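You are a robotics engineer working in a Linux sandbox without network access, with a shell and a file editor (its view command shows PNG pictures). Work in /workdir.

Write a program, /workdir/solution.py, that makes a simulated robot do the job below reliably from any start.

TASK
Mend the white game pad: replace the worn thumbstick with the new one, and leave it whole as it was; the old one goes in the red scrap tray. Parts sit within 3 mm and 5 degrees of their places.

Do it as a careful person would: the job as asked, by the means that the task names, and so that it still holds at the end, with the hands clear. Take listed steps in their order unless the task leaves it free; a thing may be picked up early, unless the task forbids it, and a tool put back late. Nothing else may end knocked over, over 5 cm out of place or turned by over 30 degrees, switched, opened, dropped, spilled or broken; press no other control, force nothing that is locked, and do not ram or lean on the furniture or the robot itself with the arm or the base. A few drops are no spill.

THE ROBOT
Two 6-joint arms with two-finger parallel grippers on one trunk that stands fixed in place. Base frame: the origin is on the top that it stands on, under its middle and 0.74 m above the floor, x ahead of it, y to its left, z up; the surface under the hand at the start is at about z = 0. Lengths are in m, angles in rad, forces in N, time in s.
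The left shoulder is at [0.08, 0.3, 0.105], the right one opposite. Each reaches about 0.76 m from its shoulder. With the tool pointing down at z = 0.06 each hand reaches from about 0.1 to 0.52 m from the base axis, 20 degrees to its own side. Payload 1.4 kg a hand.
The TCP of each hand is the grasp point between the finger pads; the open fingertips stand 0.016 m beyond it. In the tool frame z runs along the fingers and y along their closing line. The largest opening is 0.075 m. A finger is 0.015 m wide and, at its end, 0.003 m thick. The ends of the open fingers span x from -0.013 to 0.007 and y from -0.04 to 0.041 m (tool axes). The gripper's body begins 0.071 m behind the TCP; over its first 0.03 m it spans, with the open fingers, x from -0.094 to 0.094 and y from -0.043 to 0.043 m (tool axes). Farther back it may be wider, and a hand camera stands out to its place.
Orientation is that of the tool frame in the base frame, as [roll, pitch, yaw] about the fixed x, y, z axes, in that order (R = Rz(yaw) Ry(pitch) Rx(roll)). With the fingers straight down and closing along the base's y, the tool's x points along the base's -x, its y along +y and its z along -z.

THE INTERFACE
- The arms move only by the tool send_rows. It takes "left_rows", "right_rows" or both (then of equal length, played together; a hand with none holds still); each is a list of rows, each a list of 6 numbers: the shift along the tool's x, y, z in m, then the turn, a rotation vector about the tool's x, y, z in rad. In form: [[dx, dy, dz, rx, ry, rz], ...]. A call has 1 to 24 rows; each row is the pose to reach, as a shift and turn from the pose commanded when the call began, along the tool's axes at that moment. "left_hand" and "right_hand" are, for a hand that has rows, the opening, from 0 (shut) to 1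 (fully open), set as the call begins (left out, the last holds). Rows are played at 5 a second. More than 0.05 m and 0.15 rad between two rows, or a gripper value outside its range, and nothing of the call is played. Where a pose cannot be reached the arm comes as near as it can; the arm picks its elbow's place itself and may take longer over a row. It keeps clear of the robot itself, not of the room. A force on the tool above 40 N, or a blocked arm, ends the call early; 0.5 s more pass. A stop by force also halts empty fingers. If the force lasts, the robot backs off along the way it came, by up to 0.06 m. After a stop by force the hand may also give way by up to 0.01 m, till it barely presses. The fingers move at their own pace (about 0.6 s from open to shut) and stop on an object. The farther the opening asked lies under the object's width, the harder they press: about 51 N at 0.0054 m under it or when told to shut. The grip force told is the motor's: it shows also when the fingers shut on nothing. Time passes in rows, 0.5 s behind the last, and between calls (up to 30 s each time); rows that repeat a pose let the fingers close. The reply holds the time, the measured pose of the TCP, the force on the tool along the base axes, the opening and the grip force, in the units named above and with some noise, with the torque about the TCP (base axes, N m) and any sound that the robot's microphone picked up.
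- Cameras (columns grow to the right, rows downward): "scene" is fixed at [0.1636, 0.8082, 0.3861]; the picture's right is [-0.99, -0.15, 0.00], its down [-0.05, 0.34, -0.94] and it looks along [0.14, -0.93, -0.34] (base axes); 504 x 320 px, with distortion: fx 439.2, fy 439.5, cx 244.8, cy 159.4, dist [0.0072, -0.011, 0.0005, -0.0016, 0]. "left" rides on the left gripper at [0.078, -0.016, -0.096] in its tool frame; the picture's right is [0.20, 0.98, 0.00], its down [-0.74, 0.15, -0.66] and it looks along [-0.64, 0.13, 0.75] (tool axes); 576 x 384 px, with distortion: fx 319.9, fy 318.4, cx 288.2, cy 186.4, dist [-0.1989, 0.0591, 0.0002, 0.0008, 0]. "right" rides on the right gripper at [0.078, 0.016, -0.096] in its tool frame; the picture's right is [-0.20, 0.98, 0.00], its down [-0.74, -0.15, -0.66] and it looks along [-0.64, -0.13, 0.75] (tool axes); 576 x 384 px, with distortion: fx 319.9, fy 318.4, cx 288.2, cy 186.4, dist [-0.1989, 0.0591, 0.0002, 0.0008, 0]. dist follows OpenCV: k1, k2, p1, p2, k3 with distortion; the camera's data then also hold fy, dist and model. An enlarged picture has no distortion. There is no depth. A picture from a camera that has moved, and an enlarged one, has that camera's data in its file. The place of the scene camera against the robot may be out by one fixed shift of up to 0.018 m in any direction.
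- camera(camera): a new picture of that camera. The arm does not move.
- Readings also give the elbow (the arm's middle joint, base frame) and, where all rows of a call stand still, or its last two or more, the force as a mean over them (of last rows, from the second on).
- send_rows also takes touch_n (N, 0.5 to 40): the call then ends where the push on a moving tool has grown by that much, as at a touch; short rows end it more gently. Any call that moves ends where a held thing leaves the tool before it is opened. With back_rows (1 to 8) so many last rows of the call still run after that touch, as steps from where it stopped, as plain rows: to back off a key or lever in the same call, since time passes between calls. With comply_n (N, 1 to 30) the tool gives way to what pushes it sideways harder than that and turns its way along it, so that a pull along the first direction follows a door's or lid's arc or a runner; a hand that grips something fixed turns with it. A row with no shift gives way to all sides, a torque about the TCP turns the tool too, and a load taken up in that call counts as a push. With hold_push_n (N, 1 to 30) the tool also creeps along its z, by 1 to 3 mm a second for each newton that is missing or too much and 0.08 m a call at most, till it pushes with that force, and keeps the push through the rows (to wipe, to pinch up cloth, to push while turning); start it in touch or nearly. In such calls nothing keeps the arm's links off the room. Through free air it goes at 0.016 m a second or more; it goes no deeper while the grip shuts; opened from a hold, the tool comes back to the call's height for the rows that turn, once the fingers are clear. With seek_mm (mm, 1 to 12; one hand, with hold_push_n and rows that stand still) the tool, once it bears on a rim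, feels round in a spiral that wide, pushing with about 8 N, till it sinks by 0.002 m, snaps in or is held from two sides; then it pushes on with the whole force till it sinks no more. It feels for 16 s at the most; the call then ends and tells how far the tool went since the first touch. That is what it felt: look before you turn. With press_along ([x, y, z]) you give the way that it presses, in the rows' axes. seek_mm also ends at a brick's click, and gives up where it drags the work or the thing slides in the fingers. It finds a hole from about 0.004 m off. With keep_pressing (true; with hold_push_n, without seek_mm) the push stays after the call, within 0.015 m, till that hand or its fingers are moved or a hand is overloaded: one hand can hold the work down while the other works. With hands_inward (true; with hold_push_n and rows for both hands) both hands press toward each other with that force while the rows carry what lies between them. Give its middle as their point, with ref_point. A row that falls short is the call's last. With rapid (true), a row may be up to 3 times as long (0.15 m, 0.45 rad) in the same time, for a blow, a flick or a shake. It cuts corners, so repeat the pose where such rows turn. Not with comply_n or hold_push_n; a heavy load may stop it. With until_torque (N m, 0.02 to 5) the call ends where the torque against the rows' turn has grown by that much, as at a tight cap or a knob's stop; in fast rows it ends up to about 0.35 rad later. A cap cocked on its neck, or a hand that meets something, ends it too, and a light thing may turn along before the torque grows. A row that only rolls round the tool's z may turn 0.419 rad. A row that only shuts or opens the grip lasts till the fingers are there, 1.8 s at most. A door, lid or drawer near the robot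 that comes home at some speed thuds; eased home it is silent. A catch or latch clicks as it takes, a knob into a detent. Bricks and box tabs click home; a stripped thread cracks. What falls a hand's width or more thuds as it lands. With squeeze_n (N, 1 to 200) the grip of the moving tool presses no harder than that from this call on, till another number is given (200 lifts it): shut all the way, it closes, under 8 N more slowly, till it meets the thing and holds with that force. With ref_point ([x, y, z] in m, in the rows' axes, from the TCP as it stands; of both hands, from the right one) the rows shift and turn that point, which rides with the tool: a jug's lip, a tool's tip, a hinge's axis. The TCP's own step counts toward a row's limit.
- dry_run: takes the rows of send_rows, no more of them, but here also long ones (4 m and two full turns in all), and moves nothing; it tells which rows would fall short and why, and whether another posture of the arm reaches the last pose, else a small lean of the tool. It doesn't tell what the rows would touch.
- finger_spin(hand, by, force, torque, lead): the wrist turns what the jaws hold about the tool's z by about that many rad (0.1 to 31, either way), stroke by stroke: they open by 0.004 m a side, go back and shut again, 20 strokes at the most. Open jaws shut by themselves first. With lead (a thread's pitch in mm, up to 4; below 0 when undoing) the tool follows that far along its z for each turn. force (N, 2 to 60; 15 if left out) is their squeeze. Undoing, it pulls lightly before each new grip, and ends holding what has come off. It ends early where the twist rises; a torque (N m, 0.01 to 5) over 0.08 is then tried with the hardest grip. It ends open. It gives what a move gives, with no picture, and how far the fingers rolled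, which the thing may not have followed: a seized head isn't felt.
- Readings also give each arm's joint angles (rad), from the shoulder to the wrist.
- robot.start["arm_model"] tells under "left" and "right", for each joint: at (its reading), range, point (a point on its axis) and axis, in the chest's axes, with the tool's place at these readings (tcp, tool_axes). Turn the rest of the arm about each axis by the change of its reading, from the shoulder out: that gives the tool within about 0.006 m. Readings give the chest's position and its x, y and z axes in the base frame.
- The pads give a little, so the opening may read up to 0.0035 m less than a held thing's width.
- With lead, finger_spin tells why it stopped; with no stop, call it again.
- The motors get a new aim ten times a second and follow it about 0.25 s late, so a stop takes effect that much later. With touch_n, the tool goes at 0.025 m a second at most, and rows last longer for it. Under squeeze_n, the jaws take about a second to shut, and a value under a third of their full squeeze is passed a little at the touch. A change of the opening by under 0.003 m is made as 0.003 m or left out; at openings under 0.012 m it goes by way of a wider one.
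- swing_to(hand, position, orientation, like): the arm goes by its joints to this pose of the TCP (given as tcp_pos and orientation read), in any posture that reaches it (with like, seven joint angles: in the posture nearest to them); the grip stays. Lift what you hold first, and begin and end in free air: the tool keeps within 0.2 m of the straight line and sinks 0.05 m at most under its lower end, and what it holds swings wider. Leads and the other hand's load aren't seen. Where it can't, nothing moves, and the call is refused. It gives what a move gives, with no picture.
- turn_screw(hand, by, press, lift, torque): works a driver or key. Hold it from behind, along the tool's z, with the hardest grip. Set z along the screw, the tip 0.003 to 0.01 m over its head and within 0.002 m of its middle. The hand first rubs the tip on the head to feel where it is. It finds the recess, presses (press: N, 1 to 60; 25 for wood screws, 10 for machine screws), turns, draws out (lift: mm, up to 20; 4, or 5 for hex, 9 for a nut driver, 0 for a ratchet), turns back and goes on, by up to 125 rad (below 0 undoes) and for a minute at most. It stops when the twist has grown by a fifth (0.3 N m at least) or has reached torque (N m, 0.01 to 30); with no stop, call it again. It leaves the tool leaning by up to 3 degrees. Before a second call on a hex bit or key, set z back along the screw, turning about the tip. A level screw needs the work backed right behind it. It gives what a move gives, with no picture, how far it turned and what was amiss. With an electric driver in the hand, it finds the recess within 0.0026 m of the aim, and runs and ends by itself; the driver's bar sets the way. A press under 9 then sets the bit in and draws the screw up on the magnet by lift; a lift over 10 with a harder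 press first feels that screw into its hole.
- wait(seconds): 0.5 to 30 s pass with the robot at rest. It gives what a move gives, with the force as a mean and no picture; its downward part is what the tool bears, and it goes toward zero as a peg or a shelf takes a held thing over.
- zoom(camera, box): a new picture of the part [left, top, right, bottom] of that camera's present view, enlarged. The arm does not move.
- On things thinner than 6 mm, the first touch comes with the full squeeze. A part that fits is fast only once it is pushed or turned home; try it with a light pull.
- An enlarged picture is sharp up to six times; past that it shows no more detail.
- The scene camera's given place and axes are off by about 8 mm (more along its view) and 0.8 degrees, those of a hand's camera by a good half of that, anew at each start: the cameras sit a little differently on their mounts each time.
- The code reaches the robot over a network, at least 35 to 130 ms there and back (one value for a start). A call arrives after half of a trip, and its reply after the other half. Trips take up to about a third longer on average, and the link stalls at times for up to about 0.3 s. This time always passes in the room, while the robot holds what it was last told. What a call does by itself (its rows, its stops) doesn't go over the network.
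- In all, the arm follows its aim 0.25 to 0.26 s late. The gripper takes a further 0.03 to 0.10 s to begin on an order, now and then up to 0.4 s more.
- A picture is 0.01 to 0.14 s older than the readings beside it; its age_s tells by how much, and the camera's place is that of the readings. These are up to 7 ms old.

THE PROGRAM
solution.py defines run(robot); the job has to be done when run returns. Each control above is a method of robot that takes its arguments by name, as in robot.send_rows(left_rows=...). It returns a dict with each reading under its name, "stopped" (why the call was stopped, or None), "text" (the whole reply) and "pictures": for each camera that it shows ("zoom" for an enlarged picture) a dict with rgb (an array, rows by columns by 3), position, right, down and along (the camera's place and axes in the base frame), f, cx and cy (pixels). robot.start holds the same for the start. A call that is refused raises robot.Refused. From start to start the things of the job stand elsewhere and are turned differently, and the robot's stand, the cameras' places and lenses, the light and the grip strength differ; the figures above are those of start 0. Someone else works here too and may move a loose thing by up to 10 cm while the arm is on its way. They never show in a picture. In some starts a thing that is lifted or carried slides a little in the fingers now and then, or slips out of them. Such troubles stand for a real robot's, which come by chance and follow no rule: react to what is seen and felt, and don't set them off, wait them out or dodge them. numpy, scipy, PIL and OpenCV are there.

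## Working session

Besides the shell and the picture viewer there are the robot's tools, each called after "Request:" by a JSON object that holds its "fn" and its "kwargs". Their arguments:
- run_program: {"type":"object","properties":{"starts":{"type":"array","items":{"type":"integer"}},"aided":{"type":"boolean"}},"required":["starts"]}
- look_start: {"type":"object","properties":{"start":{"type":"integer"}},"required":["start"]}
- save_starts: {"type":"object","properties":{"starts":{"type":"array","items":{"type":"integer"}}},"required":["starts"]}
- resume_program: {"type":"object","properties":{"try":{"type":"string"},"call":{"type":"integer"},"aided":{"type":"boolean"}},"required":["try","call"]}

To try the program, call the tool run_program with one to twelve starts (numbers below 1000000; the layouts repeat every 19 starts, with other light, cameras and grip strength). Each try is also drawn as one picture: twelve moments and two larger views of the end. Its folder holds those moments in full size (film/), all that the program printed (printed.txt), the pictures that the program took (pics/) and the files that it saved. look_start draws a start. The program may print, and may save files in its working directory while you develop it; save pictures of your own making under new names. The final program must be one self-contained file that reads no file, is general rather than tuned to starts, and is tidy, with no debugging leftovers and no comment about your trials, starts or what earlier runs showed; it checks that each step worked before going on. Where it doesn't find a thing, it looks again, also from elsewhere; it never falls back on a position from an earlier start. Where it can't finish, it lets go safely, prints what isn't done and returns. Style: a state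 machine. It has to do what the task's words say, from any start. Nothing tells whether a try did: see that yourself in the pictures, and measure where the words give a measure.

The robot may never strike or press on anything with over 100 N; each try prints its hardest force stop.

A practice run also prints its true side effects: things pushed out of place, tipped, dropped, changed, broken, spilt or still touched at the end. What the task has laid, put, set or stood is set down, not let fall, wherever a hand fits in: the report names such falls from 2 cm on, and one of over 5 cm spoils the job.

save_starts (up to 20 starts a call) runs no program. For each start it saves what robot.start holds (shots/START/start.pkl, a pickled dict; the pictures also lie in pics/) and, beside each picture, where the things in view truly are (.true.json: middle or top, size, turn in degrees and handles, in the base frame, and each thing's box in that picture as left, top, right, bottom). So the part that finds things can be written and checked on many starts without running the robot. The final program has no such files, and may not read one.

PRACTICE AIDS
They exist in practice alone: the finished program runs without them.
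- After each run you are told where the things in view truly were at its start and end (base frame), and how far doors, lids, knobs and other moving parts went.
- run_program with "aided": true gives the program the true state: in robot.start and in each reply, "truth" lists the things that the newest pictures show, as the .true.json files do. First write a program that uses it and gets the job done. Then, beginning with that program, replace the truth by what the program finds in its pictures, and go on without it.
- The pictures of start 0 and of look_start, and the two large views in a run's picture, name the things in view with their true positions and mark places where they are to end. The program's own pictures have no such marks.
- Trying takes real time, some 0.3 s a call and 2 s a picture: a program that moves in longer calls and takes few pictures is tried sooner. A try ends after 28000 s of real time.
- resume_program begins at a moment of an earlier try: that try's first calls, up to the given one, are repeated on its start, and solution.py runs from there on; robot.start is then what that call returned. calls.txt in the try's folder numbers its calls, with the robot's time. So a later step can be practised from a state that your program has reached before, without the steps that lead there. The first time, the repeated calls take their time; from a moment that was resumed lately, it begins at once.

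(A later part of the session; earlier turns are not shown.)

Request:
{"fn": "run_program", "kwargs": {"starts": [8], "aided": true}}

```text
start 8: the program ran to its end; ended at 2 s after 10 calls; force stops 0; side effects: none; picture: runs/003_start8/film.png
truly, at the start (base frame, m): game pad body middle [0.313, 0.152, 0.029], turned -109.0 degrees; thumbstick middle [0.275, -0.145, 0.027], turned -90.0 degrees; thumbstick middle [0.32, 0.123, 0.041], turned -109.0 degrees; face plate middle [0.335, 0.145, 0.033], turned -109.0 degrees; direction cross middle [0.36, 0.19, 0.051], turned -109.0 degrees; button disc middle [0.327, 0.094, 0.052], turned -109.0 degrees; worn thumbstick middle [0.336, 0.172, 0.041], turned -109.0 degrees; red scrap tray top [0.355, -0.24, 0.01], turned -90.0 degrees; red scrap tray middle [0.355, -0.24, 0.019], turned -90.0 degrees; black video plug middle [0.399, 0.5, 0.006], turned 180.0 degrees; black video plug middle [0.361, 0.5, 0.006], turned -180.0 degrees; white usb plug middle [0.436, 0.5, 0.006], turned -180.0 degrees; yellow network plug middle [0.324, 0.498, 0.007], turned 180.0 degrees; white usb plug middle [0.474, 0.5, 0.006], turned 180.0 degrees; blue usb plug middle [0.511, 0.5, 0.006], turned -180.0 degrees; blue usb plug middle [0.549, 0.5, 0.006], turned 180.0 degrees
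truly, at the end (base frame, m): game pad body middle [0.313, 0.152, 0.029], turned -109.0 degrees; thumbstick middle [0.275, -0.145, 0.027], turned -90.0 degrees; thumbstick middle [0.32, 0.123, 0.041], turned -109.0 degrees; face plate middle [0.335, 0.145, 0.033], turned -109.0 degrees; direction cross middle [0.36, 0.19, 0.051], turned -109.0 degrees; button disc middle [0.327, 0.094, 0.052], turned -109.0 degrees; worn thumbstick middle [0.336, 0.172, 0.041], turned -109.0 degrees; red scrap tray top [0.355, -0.24, 0.01], turned -90.0 degrees; red scrap tray middle [0.355, -0.24, 0.019], turned -90.0 degrees; black video plug middle [0.399, 0.5, 0.006], turned 180.0 degrees; black video plug middle [0.361, 0.5, 0.006], turned -180.0 degrees; white usb plug middle [0.436, 0.5, 0.006], turned -180.0 degrees; yellow network plug middle [0.324, 0.498, 0.007], turned 180.0 degrees; white usb plug middle [0.474, 0.5, 0.006], turned 180.0 degrees; blue usb plug middle [0.511, 0.5, 0.006], turned -180.0 degrees; blue usb plug middle [0.549, 0.5, 0.006], turned 180.0 degrees
2.13 times; it has an f, cx and cy of its own
{'position': array([0.1297, 0.0688, 0.9484]), 'right': array([-0.5936, -0.8047,  0.    ]), 'down': array([-0.7819,  0.5768, -0.2363]), 'along': array([ 0.1902, -0.1403, -0.9717]), 'f': 763.1, 'cx': 532.6, 'cy': 338.9, 'age_s': 0.037} (319, 504, 3)
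taken
time: 1.9
left_tcp_pos: [0.4016, 0.2939, 0.1552]
left_orientation: [-3.124, 0.033, -3.13]
left_contact_force: [-6.7, -0.2, -3.9]
left_torque: [0.01, -0.1, 0.01]
left_grip_width: 0.075
left_gripper_force: 0.1
left_joint angles: [0.009, 0.435, 0.0, 1.168, 1.506, 1.553, 0.021]
left_elbow: [0.1909, 0.2989, 0.3441]
right_tcp_pos: [0.4005, -0.2909, 0.1225]
right_orientation: [3.119, -0.003, 3.136]
right_contact_force: [0.0, -1.3, -0.5]
right_torque: [0.01, 0.02, -0.02]
right_grip_width: 0.075
right_gripper_force: 0.1
right_joint angles: [0.012, 0.447, 0.0, 1.288, 1.412, 1.548, 0.017]
right_elbow: [0.1942, -0.2981, 0.3431]
left joints allow a turn about the tool's z of: [0.0, 0.0]
chest position: [0.0001, 0.0, 0.1049]
chest axes: [[1.0, 0.0, 0.0], [0.0, 1.0, 0.0], [0.0, 0.0, 1.0]]
dict_keys(['stopped', 'text', 'time', 'left_tcp_pos', 'left_orientation', 'left_contact_force', 'left_torque', 'left_grip_width', 'left_gripper_force', 'left_joint angles', 'left_elbow', 'right_tcp_pos', 'right_orientation', 'right_contact_force', 'right_torque', 'right_grip_width', 'right_gripper_force', 'right_joint angles', 'right_elbow', "left joints allow a turn about the tool's z of", 'chest position', 'chest axes', 'truth', 'pictures']) dict_keys([])
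['Refused', '__class__', '__delattr__', '__dict__', '__dir__', '__doc__', '__eq__', '__firstlineno__', '__format__', '__ge__', '__getattr__', '__getattribute__', '__getstate__', '__gt__', '__hash__', '__init__', '__init_subclass__', '__le__', '__lt__', '__module__', '__ne__', '__new__', '__reduce__', '__reduce_ex__', '__repr__', '__setattr__', '__sizeof__', '__static_attributes__', '__str__', '__subclasshook__', '__weakref__', '_answer', '_n', 'start']
left hand would fall short: row 1, 2 (row 1: joint 4 at its end (1 is at the shoulder); short by 0.022 m and 0.0 rad; no clear posture reaches the last pose from here)
dict_keys(['stopped', 'text', 'left hand would fall short', 'truth', 'pictures'])
```

```bash
cd /workdir; ls -R runs/003_start8; cat runs/003_start8/calls.txt; head -c 1500 runs/003_start8/printed.txt; cat > dev/mont.py <<'EOF'
import sys
from PIL import Image, ImageDraw
def mont(files,out,cols=3,scale=1.0,label=True):
    ims=[Image.open(f).convert('RGB') for f in files]
    if scale!=1: ims=[m.resize((int(m.width*scale),int(m.height*scale)),Image.LANCZOS) for m in ims]
    w=max(m.width for m in ims);h=max(m.height for m in ims)
    W=Image.new('RGB',(w*min(cols,len(ims)),h*((len(ims)+cols-1)//cols)))
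    for i,m in enumerate(ims):
        W.paste(m,(w*(i%cols),h*(i//cols)))
        if label:
            d=ImageDraw.Draw(W); t=files[i].split('/')[-1][:-4]
            d.rectangle([w*(i%cols),h*(i//cols),w*(i%cols)+6*len(t)+4,h*(i//cols)+12],fill=(0,0,0))
            d.text((w*(i%cols)+2,h*(i//cols)),t,fill=(255,255,0))
    W.save(out)
if __name__=='__main__':
    mont(sys.argv[4:],sys.argv[1],int(sys.argv[2]),float(sys.argv[3]))
EOF
python3 dev/mont.py dev/m.png 3 1 runs/003_start8/pics/*zoom*.png
```

```text
runs/003_start8:
calls.txt
film
film.png
pics
printed.txt
solution.py

runs/003_start8/film:
00_0s.png
01_0s.png
02_0s.png
03_0s.png
04_0s.png
05_0s.png
06_2s.png
07_2s.png
08_2s.png
09_2s.png
10_2s.png
11_2s.png

runs/003_start8/pics:
000_left.json
000_left.png
000_right.json
000_right.png
000_scene.json
000_scene.png
001_zoom.json
001_zoom.png
002_zoom.json
002_zoom.png
003_zoom.json
003_zoom.png
004_zoom.json
004_zoom.png
005_zoom.json
005_zoom.png
006_zoom.json
006_zoom.png
007_zoom.json
007_zoom.png
008_left.json
008_left.png
1 0.1 s zoom
2 0.2 s zoom
3 0.3 s zoom
4 0.4 s zoom
5 0.5 s zoom
6 0.6 s zoom
7 0.8 s zoom
8 0.9 s camera
9 1.9 s send_rows
10 1.9 s dry_run
2.13 times; it has an f, cx and cy of its own
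{'position': array([0.1297, 0.0688, 0.9484]), 'right': array([-0.5936, -0.8047,  0.    ]), 'down': array([-0.7819,  0.5768, -0.2363]), 'along': array([ 0.1902, -0.1403, -0.9717]), 'f': 763.1, 'cx': 532.6, 'cy': 338.9, 'age_s': 0.037} (319, 504, 3)
taken
time: 1.9
left_tcp_pos: [0.4016, 0.2939, 0.1552]
left_orientation: [-3.124, 0.033, -3.13]
left_contact_force: [-6.7, -0.2, -3.9]
left_torque: [0.01, -0.1, 0.01]
left_grip_width: 0.075
left_gripper_force: 0.1
left_joint angles: [0.009, 0.435, 0.0, 1.168, 1.506, 1.553, 0.021]
left_elbow: [0.1909, 0.2989, 0.3441]
right_tcp_pos: [0.4005, -0.2909, 0.1225]
right_orientation: [3.119, -0.003, 3.136]
right_contact_force: [0.0, -1.3, -0.5]
right_torque: [0.01, 0.02, -0.02]
right_grip_width: 0.075
right_gripper_force: 0.1
right_joint angles: [0.012, 0.447, 0.0, 1.288, 1.412, 1.548, 0.017]
right_elbow: [0.1942, -0.2981, 0.3431]
left joints allow a turn about the tool's z of: [0.0, 0.0]
chest position: [0.0001, 0.0, 0.1049]
chest axes: [[1.0, 0.0, 0.0], [0.0, 1.0, 0.0], [0.0, 0.0, 1.0]]
dict_keys(['stopped', 'text', 'time', 'left_tcp_pos', 'left_orientation', 'left_contact_force', 'left_torque', 'left_grip_width', 'left_gripper_force', 'left_joint angles', 'left_elbow', 'right_tcp_pos', 'right_orientation', 'right_contact_force', 'right_torque', 'right_grip_width', 'right_gripper_force', 'right_joint angles', 'right_elbow', "left joints allow a turn about the tool's z of", 'chest position', 'ch
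```

View /workdir/dev/m.png

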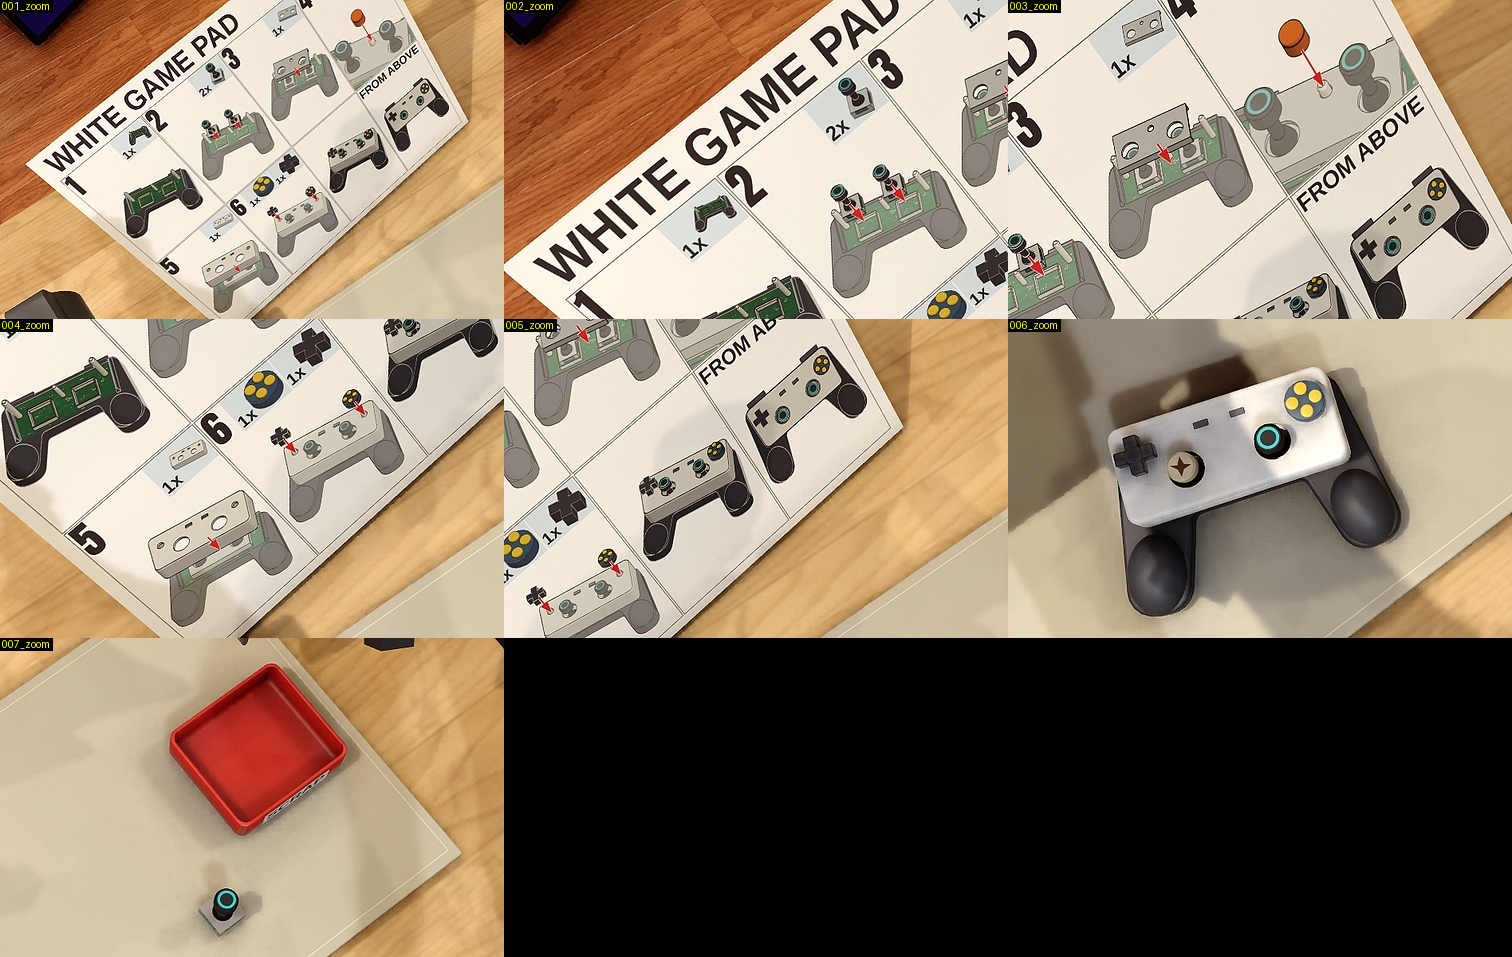

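```bash
cd /workdir; cat > solution.py <<'EOF'
import numpy as np
def run(robot):
    def z(cx,cy,w=70):
        robot.zoom(camera='scene', box=[cx-w/2,max(0,cy-w/3.15),cx+w/2,max(0,cy-w/3.15)+w/1.575])
    z(74,94);z(110,66);z(140,40);z(174,18);z(112,128);z(140,104);z(168,74);z(195,52);z(178,210,84)
EOF
```

```text
(no output)
```

Request:
{"fn": "run_program", "kwargs": {"starts": [8]}}

```text
start 8: the program ran to its end; ended at 1 s after 9 calls; force stops 0; side effects: none; picture: runs/004_start8/film.png
truly, at the start (base frame, m): game pad body middle [0.313, 0.152, 0.029], turned -109.0 degrees; thumbstick middle [0.275, -0.145, 0.027], turned -90.0 degrees; thumbstick middle [0.32, 0.123, 0.041], turned -109.0 degrees; face plate middle [0.335, 0.145, 0.033], turned -109.0 degrees; direction cross middle [0.36, 0.19, 0.051], turned -109.0 degrees; button disc middle [0.327, 0.094, 0.052], turned -109.0 degrees; worn thumbstick middle [0.336, 0.172, 0.041], turned -109.0 degrees; red scrap tray top [0.355, -0.24, 0.01], turned -90.0 degrees; red scrap tray middle [0.355, -0.24, 0.019], turned -90.0 degrees; black video plug middle [0.399, 0.5, 0.006], turned 180.0 degrees; black video plug middle [0.361, 0.5, 0.006], turned -180.0 degrees; white usb plug middle [0.436, 0.5, 0.006], turned -180.0 degrees; yellow network plug middle [0.324, 0.498, 0.007], turned 180.0 degrees; white usb plug middle [0.474, 0.5, 0.006], turned 180.0 degrees; blue usb plug middle [0.511, 0.5, 0.006], turned -180.0 degrees; blue usb plug middle [0.549, 0.5, 0.006], turned 180.0 degrees
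truly, at the end (base frame, m): game pad body middle [0.313, 0.152, 0.029], turned -109.0 degrees; thumbstick middle [0.275, -0.145, 0.027], turned -90.0 degrees; thumbstick middle [0.32, 0.123, 0.041], turned -109.0 degrees; stick bracket middle [0.332, 0.146, 0.029], turned -109.0 degrees; face plate middle [0.335, 0.145, 0.033], turned -109.0 degrees; direction cross middle [0.36, 0.19, 0.051], turned -109.0 degrees; button disc middle [0.327, 0.094, 0.052], turned -109.0 degrees; worn thumbstick middle [0.336, 0.172, 0.041], turned -109.0 degrees; red scrap tray top [0.355, -0.24, 0.01], turned -90.0 degrees; red scrap tray middle [0.355, -0.24, 0.019], turned -90.0 degrees; black video plug middle [0.399, 0.5, 0.006], turned 180.0 degrees; black video plug middle [0.361, 0.5, 0.006], turned -180.0 degrees; white usb plug middle [0.436, 0.5, 0.006], turned -180.0 degrees; yellow network plug middle [0.324, 0.498, 0.007], turned 180.0 degrees; white usb plug middle [0.474, 0.5, 0.006], turned 180.0 degrees; blue usb plug middle [0.511, 0.5, 0.006], turned -180.0 degrees
```

```bash
cd /workdir; python3 dev/mont.py dev/m.png 3 1.2 runs/004_start8/pics/*zoom*.png
```

```text
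(no output)
```

View /workdir/dev/m.png

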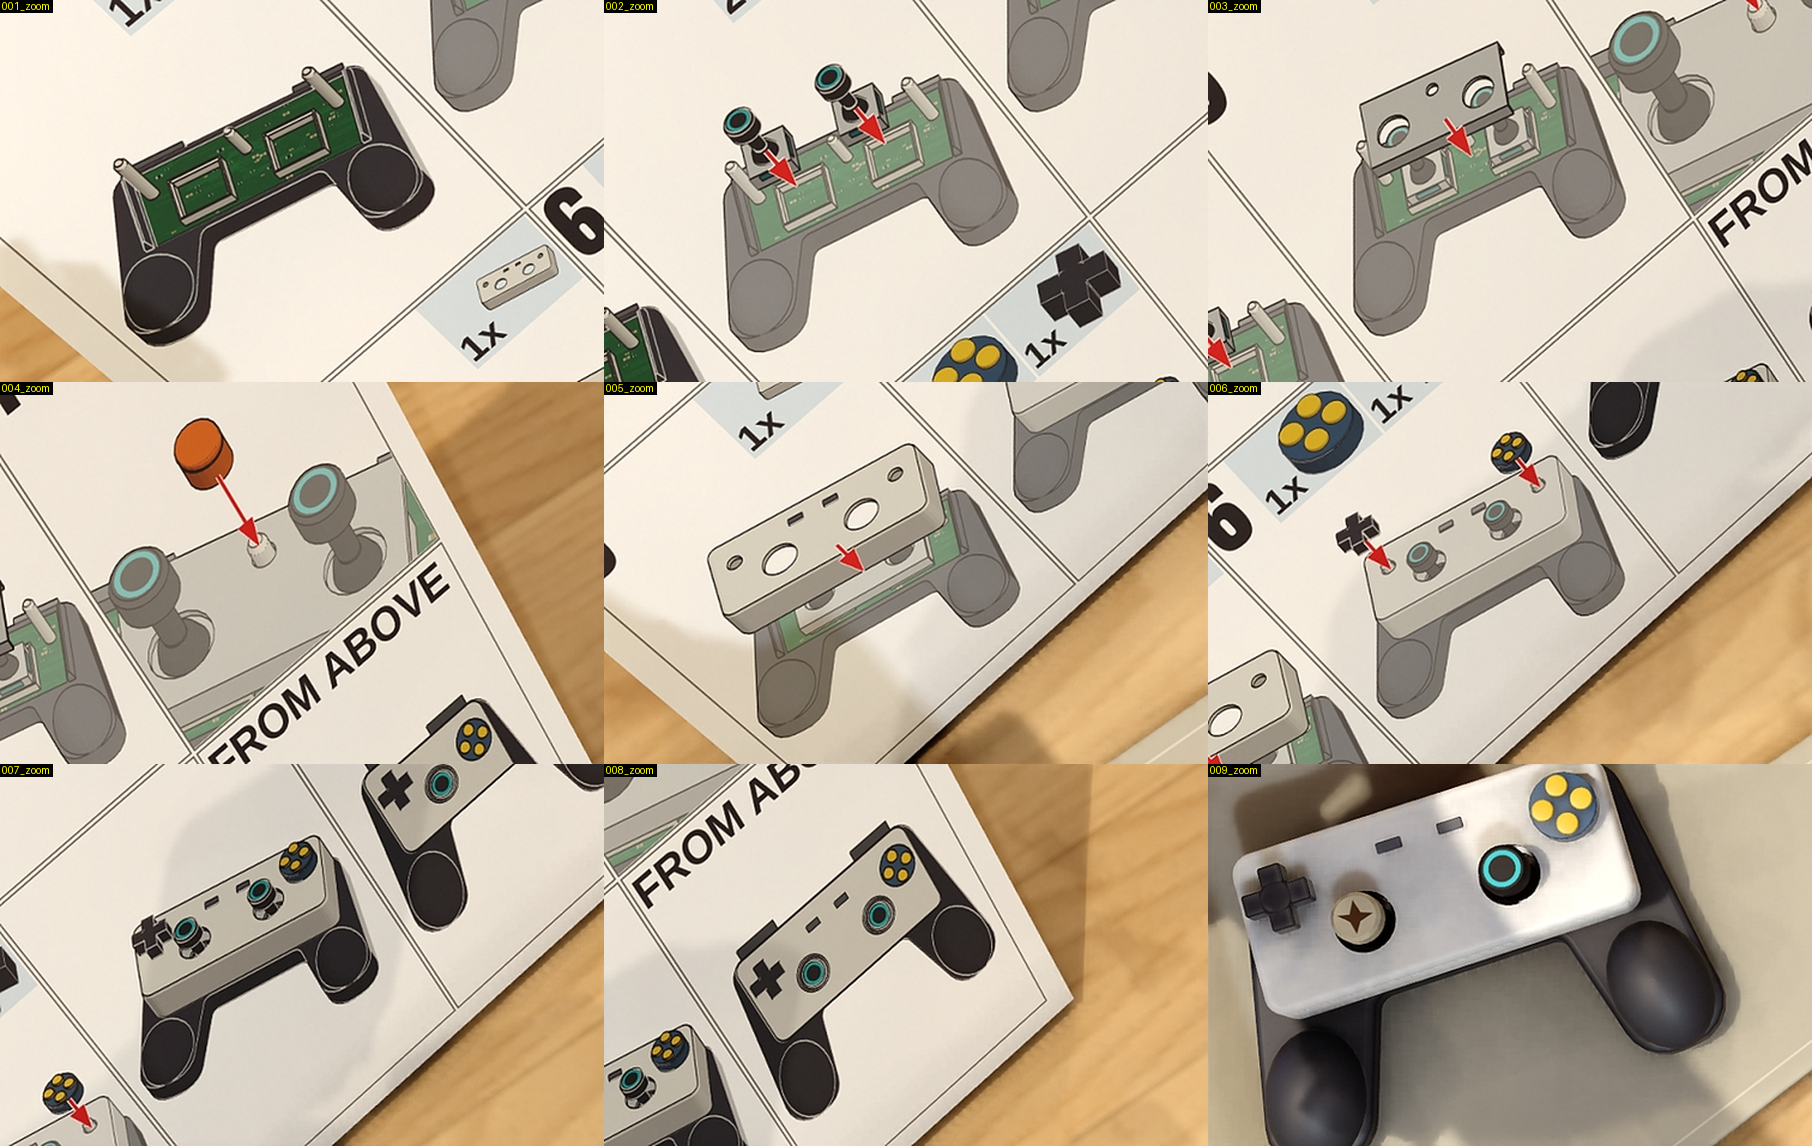

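```bash
cd /workdir; python3 - <<'EOF'
import json,numpy as np
from collections import defaultdict
D=defaultdict(list)
for i in range(19):
    t=json.load(open(f'shots/{i}/pics/000_scene.true.json'))['things']
    fp=[x for x in t if x['name']=='face plate'][0]
    c=np.array(fp['centre']);th=np.radians(fp['yaw'])
    R=np.array([[np.cos(th),np.sin(th),0],[-np.sin(th),np.cos(th),0],[0,0,1]])
    for x in t:
        if 'centre' in x and 'plug' not in x['name']:
            d=R@(np.array(x['centre'])-c)
            if np.linalg.norm(d)<0.09: D[x['name']].append(list(d)+x['size']+x['foot_top_z'])
    print(i,set(x['name'] for x in t if 'plug' not in x['name'])-{'game pad body','thumbstick','worn thumbstick','red scrap tray','beige work mat','game pad leaflet','face plate','direction cross','button disc'})
for k,v in D.items(): print(k,len(v),np.round(np.mean(v,0)*1000,2),np.round(np.std(v,0)*1000,2)[:3])
EOF
cat > dev/base.py <<'EOF'
import numpy as np, pickle, cv2
from scipy.spatial.transform import Rotation as Rot
np.set_printoptions(precision=4,suppress=True,linewidth=200)
def rv2R(v): return Rot.from_rotvec(v).as_matrix()
def R2rv(R): return Rot.from_matrix(R).as_rotvec()
def mk(R,p):
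    T=np.eye(4);T[:3,:3]=R;T[:3,3]=p;return T
def inv(T): return mk(T[:3,:3].T,-T[:3,:3].T@T[:3,3])
def Rz(a): return rv2R([0,0,a])
def Ry(a): return rv2R([0,a,0])
def Rx(a): return rv2R([a,0,0])
DOWN=np.diag([-1.,1,-1])
def down(p,yaw=0,tilt=0): return mk(Rz(yaw)@Ry(-tilt)@DOWN,p)
class Kin:
    def __init__(s,m,chest=(0,0,0.105)):
        idx=[0,1,3,4,5,6]
        s.at=np.array(m['at'])[idx];s.rng=np.array(m['range'])[idx]
        s.pt=np.array(m['point'])[idx]+chest;s.ax=np.array(m['axis'])[idx]
        s.ax/=np.linalg.norm(s.ax,axis=1)[:,None]
        s.T0=mk(Rot.from_matrix(np.array(m['tool_axes']).T).as_matrix(),np.array(m['tcp'])+chest)
    def fk(s,q,jac=False):
        T=np.eye(4);A=[];P=[]
        for i in range(6):
            A.append(T[:3,:3]@s.ax[i]);P.append(T[:3,:3]@s.pt[i]+T[:3,3])
            R=cv2.Rodrigues(s.ax[i]*(q[i]-s.at[i]))[0]
            T=T@mk(R,s.pt[i]-R@s.pt[i])
        T=T@s.T0
        if not jac: return T
        A=np.array(A);P=np.array(P)
        return T,np.vstack([np.cross(A,T[:3,3]-P).T,A.T])
    def ik(s,T,q=None,n=40):
        q=s.at.copy() if q is None else np.array(q,float)
        for _ in range(n):
            F,J=s.fk(q,True)
            e=np.r_[T[:3,3]-F[:3,3],R2rv(T[:3,:3]@F[:3,:3].T)]
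            if np.abs(e).max()<1e-7: break
            d=np.linalg.solve(J.T@J+1e-6*np.eye(6),J.T@e)
            q=q+d*min(1,0.4/np.abs(d).max())
        return q,np.abs(e).max()
class Arm:
    def __init__(s,robot,side,log):
        s.r=robot;s.side=side;s.kin=Kin(robot.start['arm_model'][side]);s.last=robot.start;s.log=log
        s.cmd=s.pose()
    def pose(s,r=None):
        r=r or s.last
        return mk(Rot.from_euler('xyz',r[s.side+'_orientation']).as_matrix(),r[s.side+'_tcp_pos'])
    def q(s): return np.array(s.last[s.side+'_joint angles'])[[0,1,3,4,5,6]]
    def F(s): return np.array(s.last[s.side+'_contact_force'])
    def rec(s,r,kind,**kw):
        s.last=r
        s.log.append(dict(side=s.side,kind=kind,cmd=s.cmd.copy(),r={k:v for k,v in r.items() if k not in('pictures',)},**kw))
    def swing(s,T):
        r=s.r.swing_to(hand=s.side,position=[float(x) for x in T[:3,3]],orientation=[float(x) for x in Rot.from_matrix(T[:3,:3]).as_euler('xyz')])
        s.cmd=T.copy();s.rec(r,'swing');return r
    def rows(s,Ts,hand=None,**kw):
        rows=[]
        for T in Ts:
            D=inv(s.cmd)@T
            rows.append([float(x) for x in np.r_[D[:3,3],R2rv(D[:3,:3])]])
        a={s.side+'_rows':rows}
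        if hand is not None: a[s.side+'_hand']=float(hand)
        r=s.r.send_rows(**a,**kw)
        s.cmd=Ts[-1].copy();s.rec(r,'rows',Ts=Ts,kw=kw)
        if r['stopped']: print('STOP',r['stopped'])
        return r
    def move(s,T,step=0.03,rstep=0.12,hold=0,hand=None,**kw):
        dp=T[:3,3]-s.cmd[:3,3];dr=R2rv(T[:3,:3]@s.cmd[:3,:3].T)
        n=int(max(1,np.ceil(np.linalg.norm(dp)/step),np.ceil(np.linalg.norm(dr)/rstep)))
        Ts=[mk(rv2R(dr*k/n)@s.cmd[:3,:3],s.cmd[:3,3]+dp*k/n) for k in range(1,n+1)]+[T]*hold
        for i in range(0,len(Ts),24):
            r=s.rows(Ts[i:i+24],hand,**kw)
            if r['stopped']: break
        return r
    def err(s):
        P=s.pose();return np.r_[(P[:3,3]-s.cmd[:3,3])*1000,np.degrees(R2rv(P[:3,:3]@s.cmd[:3,:3].T))]
    def show(s,t=''):
        qc,_=s.kin.ik(s.cmd,s.q())
        qm,_=s.kin.ik(s.pose(),s.q())
        print(t,'t%.1f'%s.last['time'],'p',s.pose()[:3,3],'err',np.round(s.err(),1),'dq',np.round((qm-qc)*1000,1),'F',s.F(),s.last[s.side+'_torque'],'w',s.last[s.side+'_grip_width'],s.last[s.side+'_gripper_force'])
def truth(r,name):
    t=r['truth']
    if isinstance(t,dict): t=t['things']
    return [x for x in t if x['name']==name and 'centre' in x]
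EOF
cat > dev/e1.py <<'EOF'
def run(robot):
    log=[];L=Arm(robot,'left',log);R=Arm(robot,'right',log)
    print(robot.start['truth'])
    L.show('start')
    T=down([0.32,0.2,0.11],-0.4)
    r=L.swing(T);print(r['text']);L.show('swing')
    for i in range(3):
        r=robot.wait(seconds=1);L.rec(r,'wait');L.show('wait')
    for ax in range(3):
        for sg in (1,-1,-1,1):
            for k in range(8):
                T=T.copy();T[ax,3]+=sg*0.0015
                L.move(T);L.show(f'ax{ax} {sg}')
    pickle.dump(log,open('log.pkl','wb'))
EOF
cat dev/base.py dev/e1.py > solution.py
```

```text
0 {'stick bracket'}
1 set()
2 {'stick bracket'}
3 set()
4 {'stick bracket'}
5 {'stick bracket'}
6 set()
7 {'white usb lead', 'stick bracket'}
8 set()
9 {'stick bracket'}
10 {'stick bracket'}
11 {'grey work mat', 'stick bracket'}
12 set()
13 {'blue usb lead', 'stick bracket'}
14 {'stick bracket'}
15 {'stick bracket'}
16 set()
17 set()
18 {'stick bracket'}
game pad body 19 [ 1.300e-01 -2.257e+01 -4.000e+00  1.620e+02  1.150e+02  4.600e+01
  6.000e+00  5.200e+01] [0.42 0.42 0.  ]
thumbstick 18 [25.96 -6.91  8.   24.   24.   42.   20.   62.  ] [0.44 0.39 0.  ]
stick bracket 12 [ 0.1  -2.54 -4.   84.   44.    8.   25.   33.  ] [0.29 0.47 0.  ]
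face plate 19 [  0.   0.   0. 132.  58.  26.  20.  46.] [0. 0. 0.]
direction cross 19 [-50.88   8.95  18.    23.    23.    10.    46.    56.  ] [0.45 0.41 0.  ]
button disc 18 [51.08  9.16 19.   24.   24.   11.   46.   57.  ] [0.48 0.33 0.  ]
worn thumbstick 19 [-25.98  -7.02   8.    24.    24.    42.    20.    62.  ] [0.35 0.48 0.  ]
beige work mat 3 [-20.4  -67.97 -30.   660.   300.     6.     0.     6.  ] [16.1   8.79  0.  ]
```

Request:
{"fn": "run_program", "kwargs": {"starts": [0], "aided": true}}

```text
start 0: the program ran to its end; ended at 80 s after 100 calls; force stops 0; side effects: none; picture: runs/005_start0/film.png
truly, at the start (base frame, m): game pad body middle [0.262, 0.23, 0.029], turned -82.0 degrees; thumbstick middle [0.225, -0.045, 0.027], turned -90.0 degrees; thumbstick middle [0.281, 0.206, 0.041], turned -82.0 degrees; stick bracket middle [0.282, 0.233, 0.029], turned -82.0 degrees; face plate middle [0.285, 0.233, 0.033], turned -82.0 degrees; direction cross middle [0.287, 0.285, 0.051], turned -82.0 degrees; button disc middle [0.301, 0.184, 0.052], turned -82.0 degrees; worn thumbstick middle [0.274, 0.258, 0.041], turned -82.0 degrees; red scrap tray middle [0.305, -0.14, 0.019], turned -90.0 degrees; beige work mat middle [0.305, 0.115, 0.003], turned -90.0 degrees; game pad leaflet middle [0.589, 0.149, 0.133], turned -93.0 degrees; white usb plug middle [0.424, 0.6, 0.006], turned 180.0 degrees; blue usb plug middle [0.461, 0.6, 0.006], turned -180.0 degrees; blue usb plug middle [0.499, 0.6, 0.006], turned 180.0 degrees
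truly, at the end (base frame, m): game pad body middle [0.262, 0.23, 0.029], turned -82.0 degrees; thumbstick middle [0.225, -0.045, 0.027], turned -90.0 degrees; thumbstick middle [0.281, 0.206, 0.041], turned -82.0 degrees; stick bracket middle [0.282, 0.233, 0.029], turned -82.0 degrees; face plate middle [0.285, 0.233, 0.033], turned -82.0 degrees; direction cross middle [0.287, 0.285, 0.051], turned -82.0 degrees; button disc middle [0.301, 0.184, 0.052], turned -82.0 degrees; worn thumbstick middle [0.274, 0.258, 0.041], turned -82.0 degrees; beige work mat middle [0.305, 0.115, 0.003], turned -90.0 degrees; red scrap tray middle [0.305, -0.14, 0.019], turned -90.0 degrees; game pad leaflet middle [0.589, 0.149, 0.133], turned -93.0 degrees; white usb plug middle [0.424, 0.6, 0.006], turned 180.0 degrees; blue usb plug middle [0.461, 0.6, 0.006], turned -180.0 degrees; blue usb plug middle [0.499, 0.6, 0.006], turned 180.0 degrees
0.0749 0.0
ax2 -1 t69.3 p [0.317  0.1972 0.1119] err [-3.  -2.8  4.9 -0.6  0.5  0.4] dq [  4.   -3.9 -14.   22.1 -12.5  11.4] F [ 1.9 -1.3  2.3] [-0.02, 0.17, 0.07] w 0.0749 0.0
ax2 -1 t70.1 p [0.3167 0.1976 0.1102] err [-3.3 -2.4  4.7 -0.6  0.5  0.4] dq [  3.2  -4.6 -12.2  22.  -12.5  10.6] F [ 1.8 -1.   2.8] [-0.08, 0.12, 0.07] w 0.0749 0.1
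ax2 -1 t70.8 p [0.3179 0.1967 0.1099] err [-2.1 -3.3  5.9 -0.7  0.3  0.4] dq [  4.4  -4.1 -18.4  22.8 -12.6  11.8] F [ 1.6 -2.4  2. ] [0.02, 0.14, 0.04] w 0.0749 0.1
ax2 -1 t71.6 p [0.3174 0.1969 0.1083] err [-2.6 -3.1  5.8 -0.6  0.4  0.3] dq [  5.2  -4.4 -17.3  24.  -11.6  10.6] F [ 3.4 -1.2  3. ] [0.0, 0.13, 0.05] w 0.0749 0.1
ax2 -1 t72.4 p [0.317  0.1971 0.1059] err [-3.  -2.9  4.9 -0.6  0.4  0.4] dq [  4.3  -6.  -11.9  20.1 -12.6  11.7] F [ 2.2 -0.9  2.8] [-0.03, 0.16, 0.06] w 0.0749 0.1
ax2 -1 t73.1 p [0.317  0.197  0.1051] err [-3.  -3.   5.6 -0.6  0.4  0.3] dq [  4.9  -6.2 -14.5  22.9 -12.6  10.3] F [ 1.2 -1.8  3. ] [0.0, 0.13, 0.01] w 0.0749 0.0
ax2 -1 t73.9 p [0.3164 0.1976 0.1026] err [-3.6 -2.4  4.6 -0.6  0.5  0.4] dq [  3.5  -7.1  -9.1  20.4 -12.5  11. ] F [ 1.6 -1.4  2.1] [0.01, 0.14, 0.04] w 0.0749 0.1
ax2 1 t74.7 p [0.3165 0.1975 0.1025] err [-3.5 -2.5  3.  -0.6  0.5  0.4] dq [  3.7  -6.   -4.   14.2 -12.5  11.1] F [-0.8 -1.   1.4] [-0.03, 0.09, 0.08] w 0.0749 0.1
ax2 1 t75.4 p [0.3164 0.1976 0.1026] err [-3.6 -2.4  1.6 -0.6  0.5  0.4] dq [  3.6  -5.1   0.6   9.6 -12.5  11. ] F [-0.4 -0.5  0.3] [-0.01, 0.07, 0.04] w 0.0749 0.1
ax2 1 t76.2 p [0.3162 0.1977 0.1027] err [-3.8 -2.3  0.2 -0.6  0.5  0.4] dq [  3.5  -5.4   6.7   4.  -12.5  10.9] F [-0.5  0.4 -0.3] [-0.04, 0.07, 0.04] w 0.0749 0.0
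ax2 1 t77.0 p [0.316  0.1976 0.1028] err [-4.  -2.4 -1.2 -0.5  0.6  0.3] dq [  4.3  -3.7  10.5   0.4 -12.5   9.7] F [-3.   0.8 -1.5] [-0.07, 0.04, 0.03] w 0.0749 0.2
ax2 1 t77.8 p [0.3159 0.1978 0.1029] err [-4.1 -2.2 -2.6 -0.5  0.6  0.4] dq [  3.6  -4.   16.4  -5.2 -12.5  11. ] F [-4.1  1.1 -2.2] [-0.05, 0.0, 0.04] w 0.0749 0.0
ax2 1 t78.6 p [0.3159 0.1979 0.103 ] err [-4.1 -2.1 -4.  -0.5  0.6  0.4] dq [  3.3  -3.7  21.7 -10.7 -12.5  10.7] F [-2.4  1.1 -1.2] [-0.03, 0.06, 0.05] w 0.0749 0.1
ax2 1 t79.3 p [0.3165 0.1974 0.1039] err [-3.5 -2.6 -4.6 -0.6  0.4  0.3] dq [  4.3  -4.5  24.3 -16.5 -12.5   9.7] F [-3.4  0.6 -3.1] [-0.12, 0.0, 0.0] w 0.0749 0.1
ax2 1 t80.1 p [0.3179 0.1972 0.1049] err [-2.1 -2.8 -5.1 -0.6  0.2  0.4] dq [  4.   -2.1  22.8 -20.5 -10.6  11.4] F [-3.7  1.3 -2.6] [-0.08, -0.05, 0.08] w 0.0749 0.1
```

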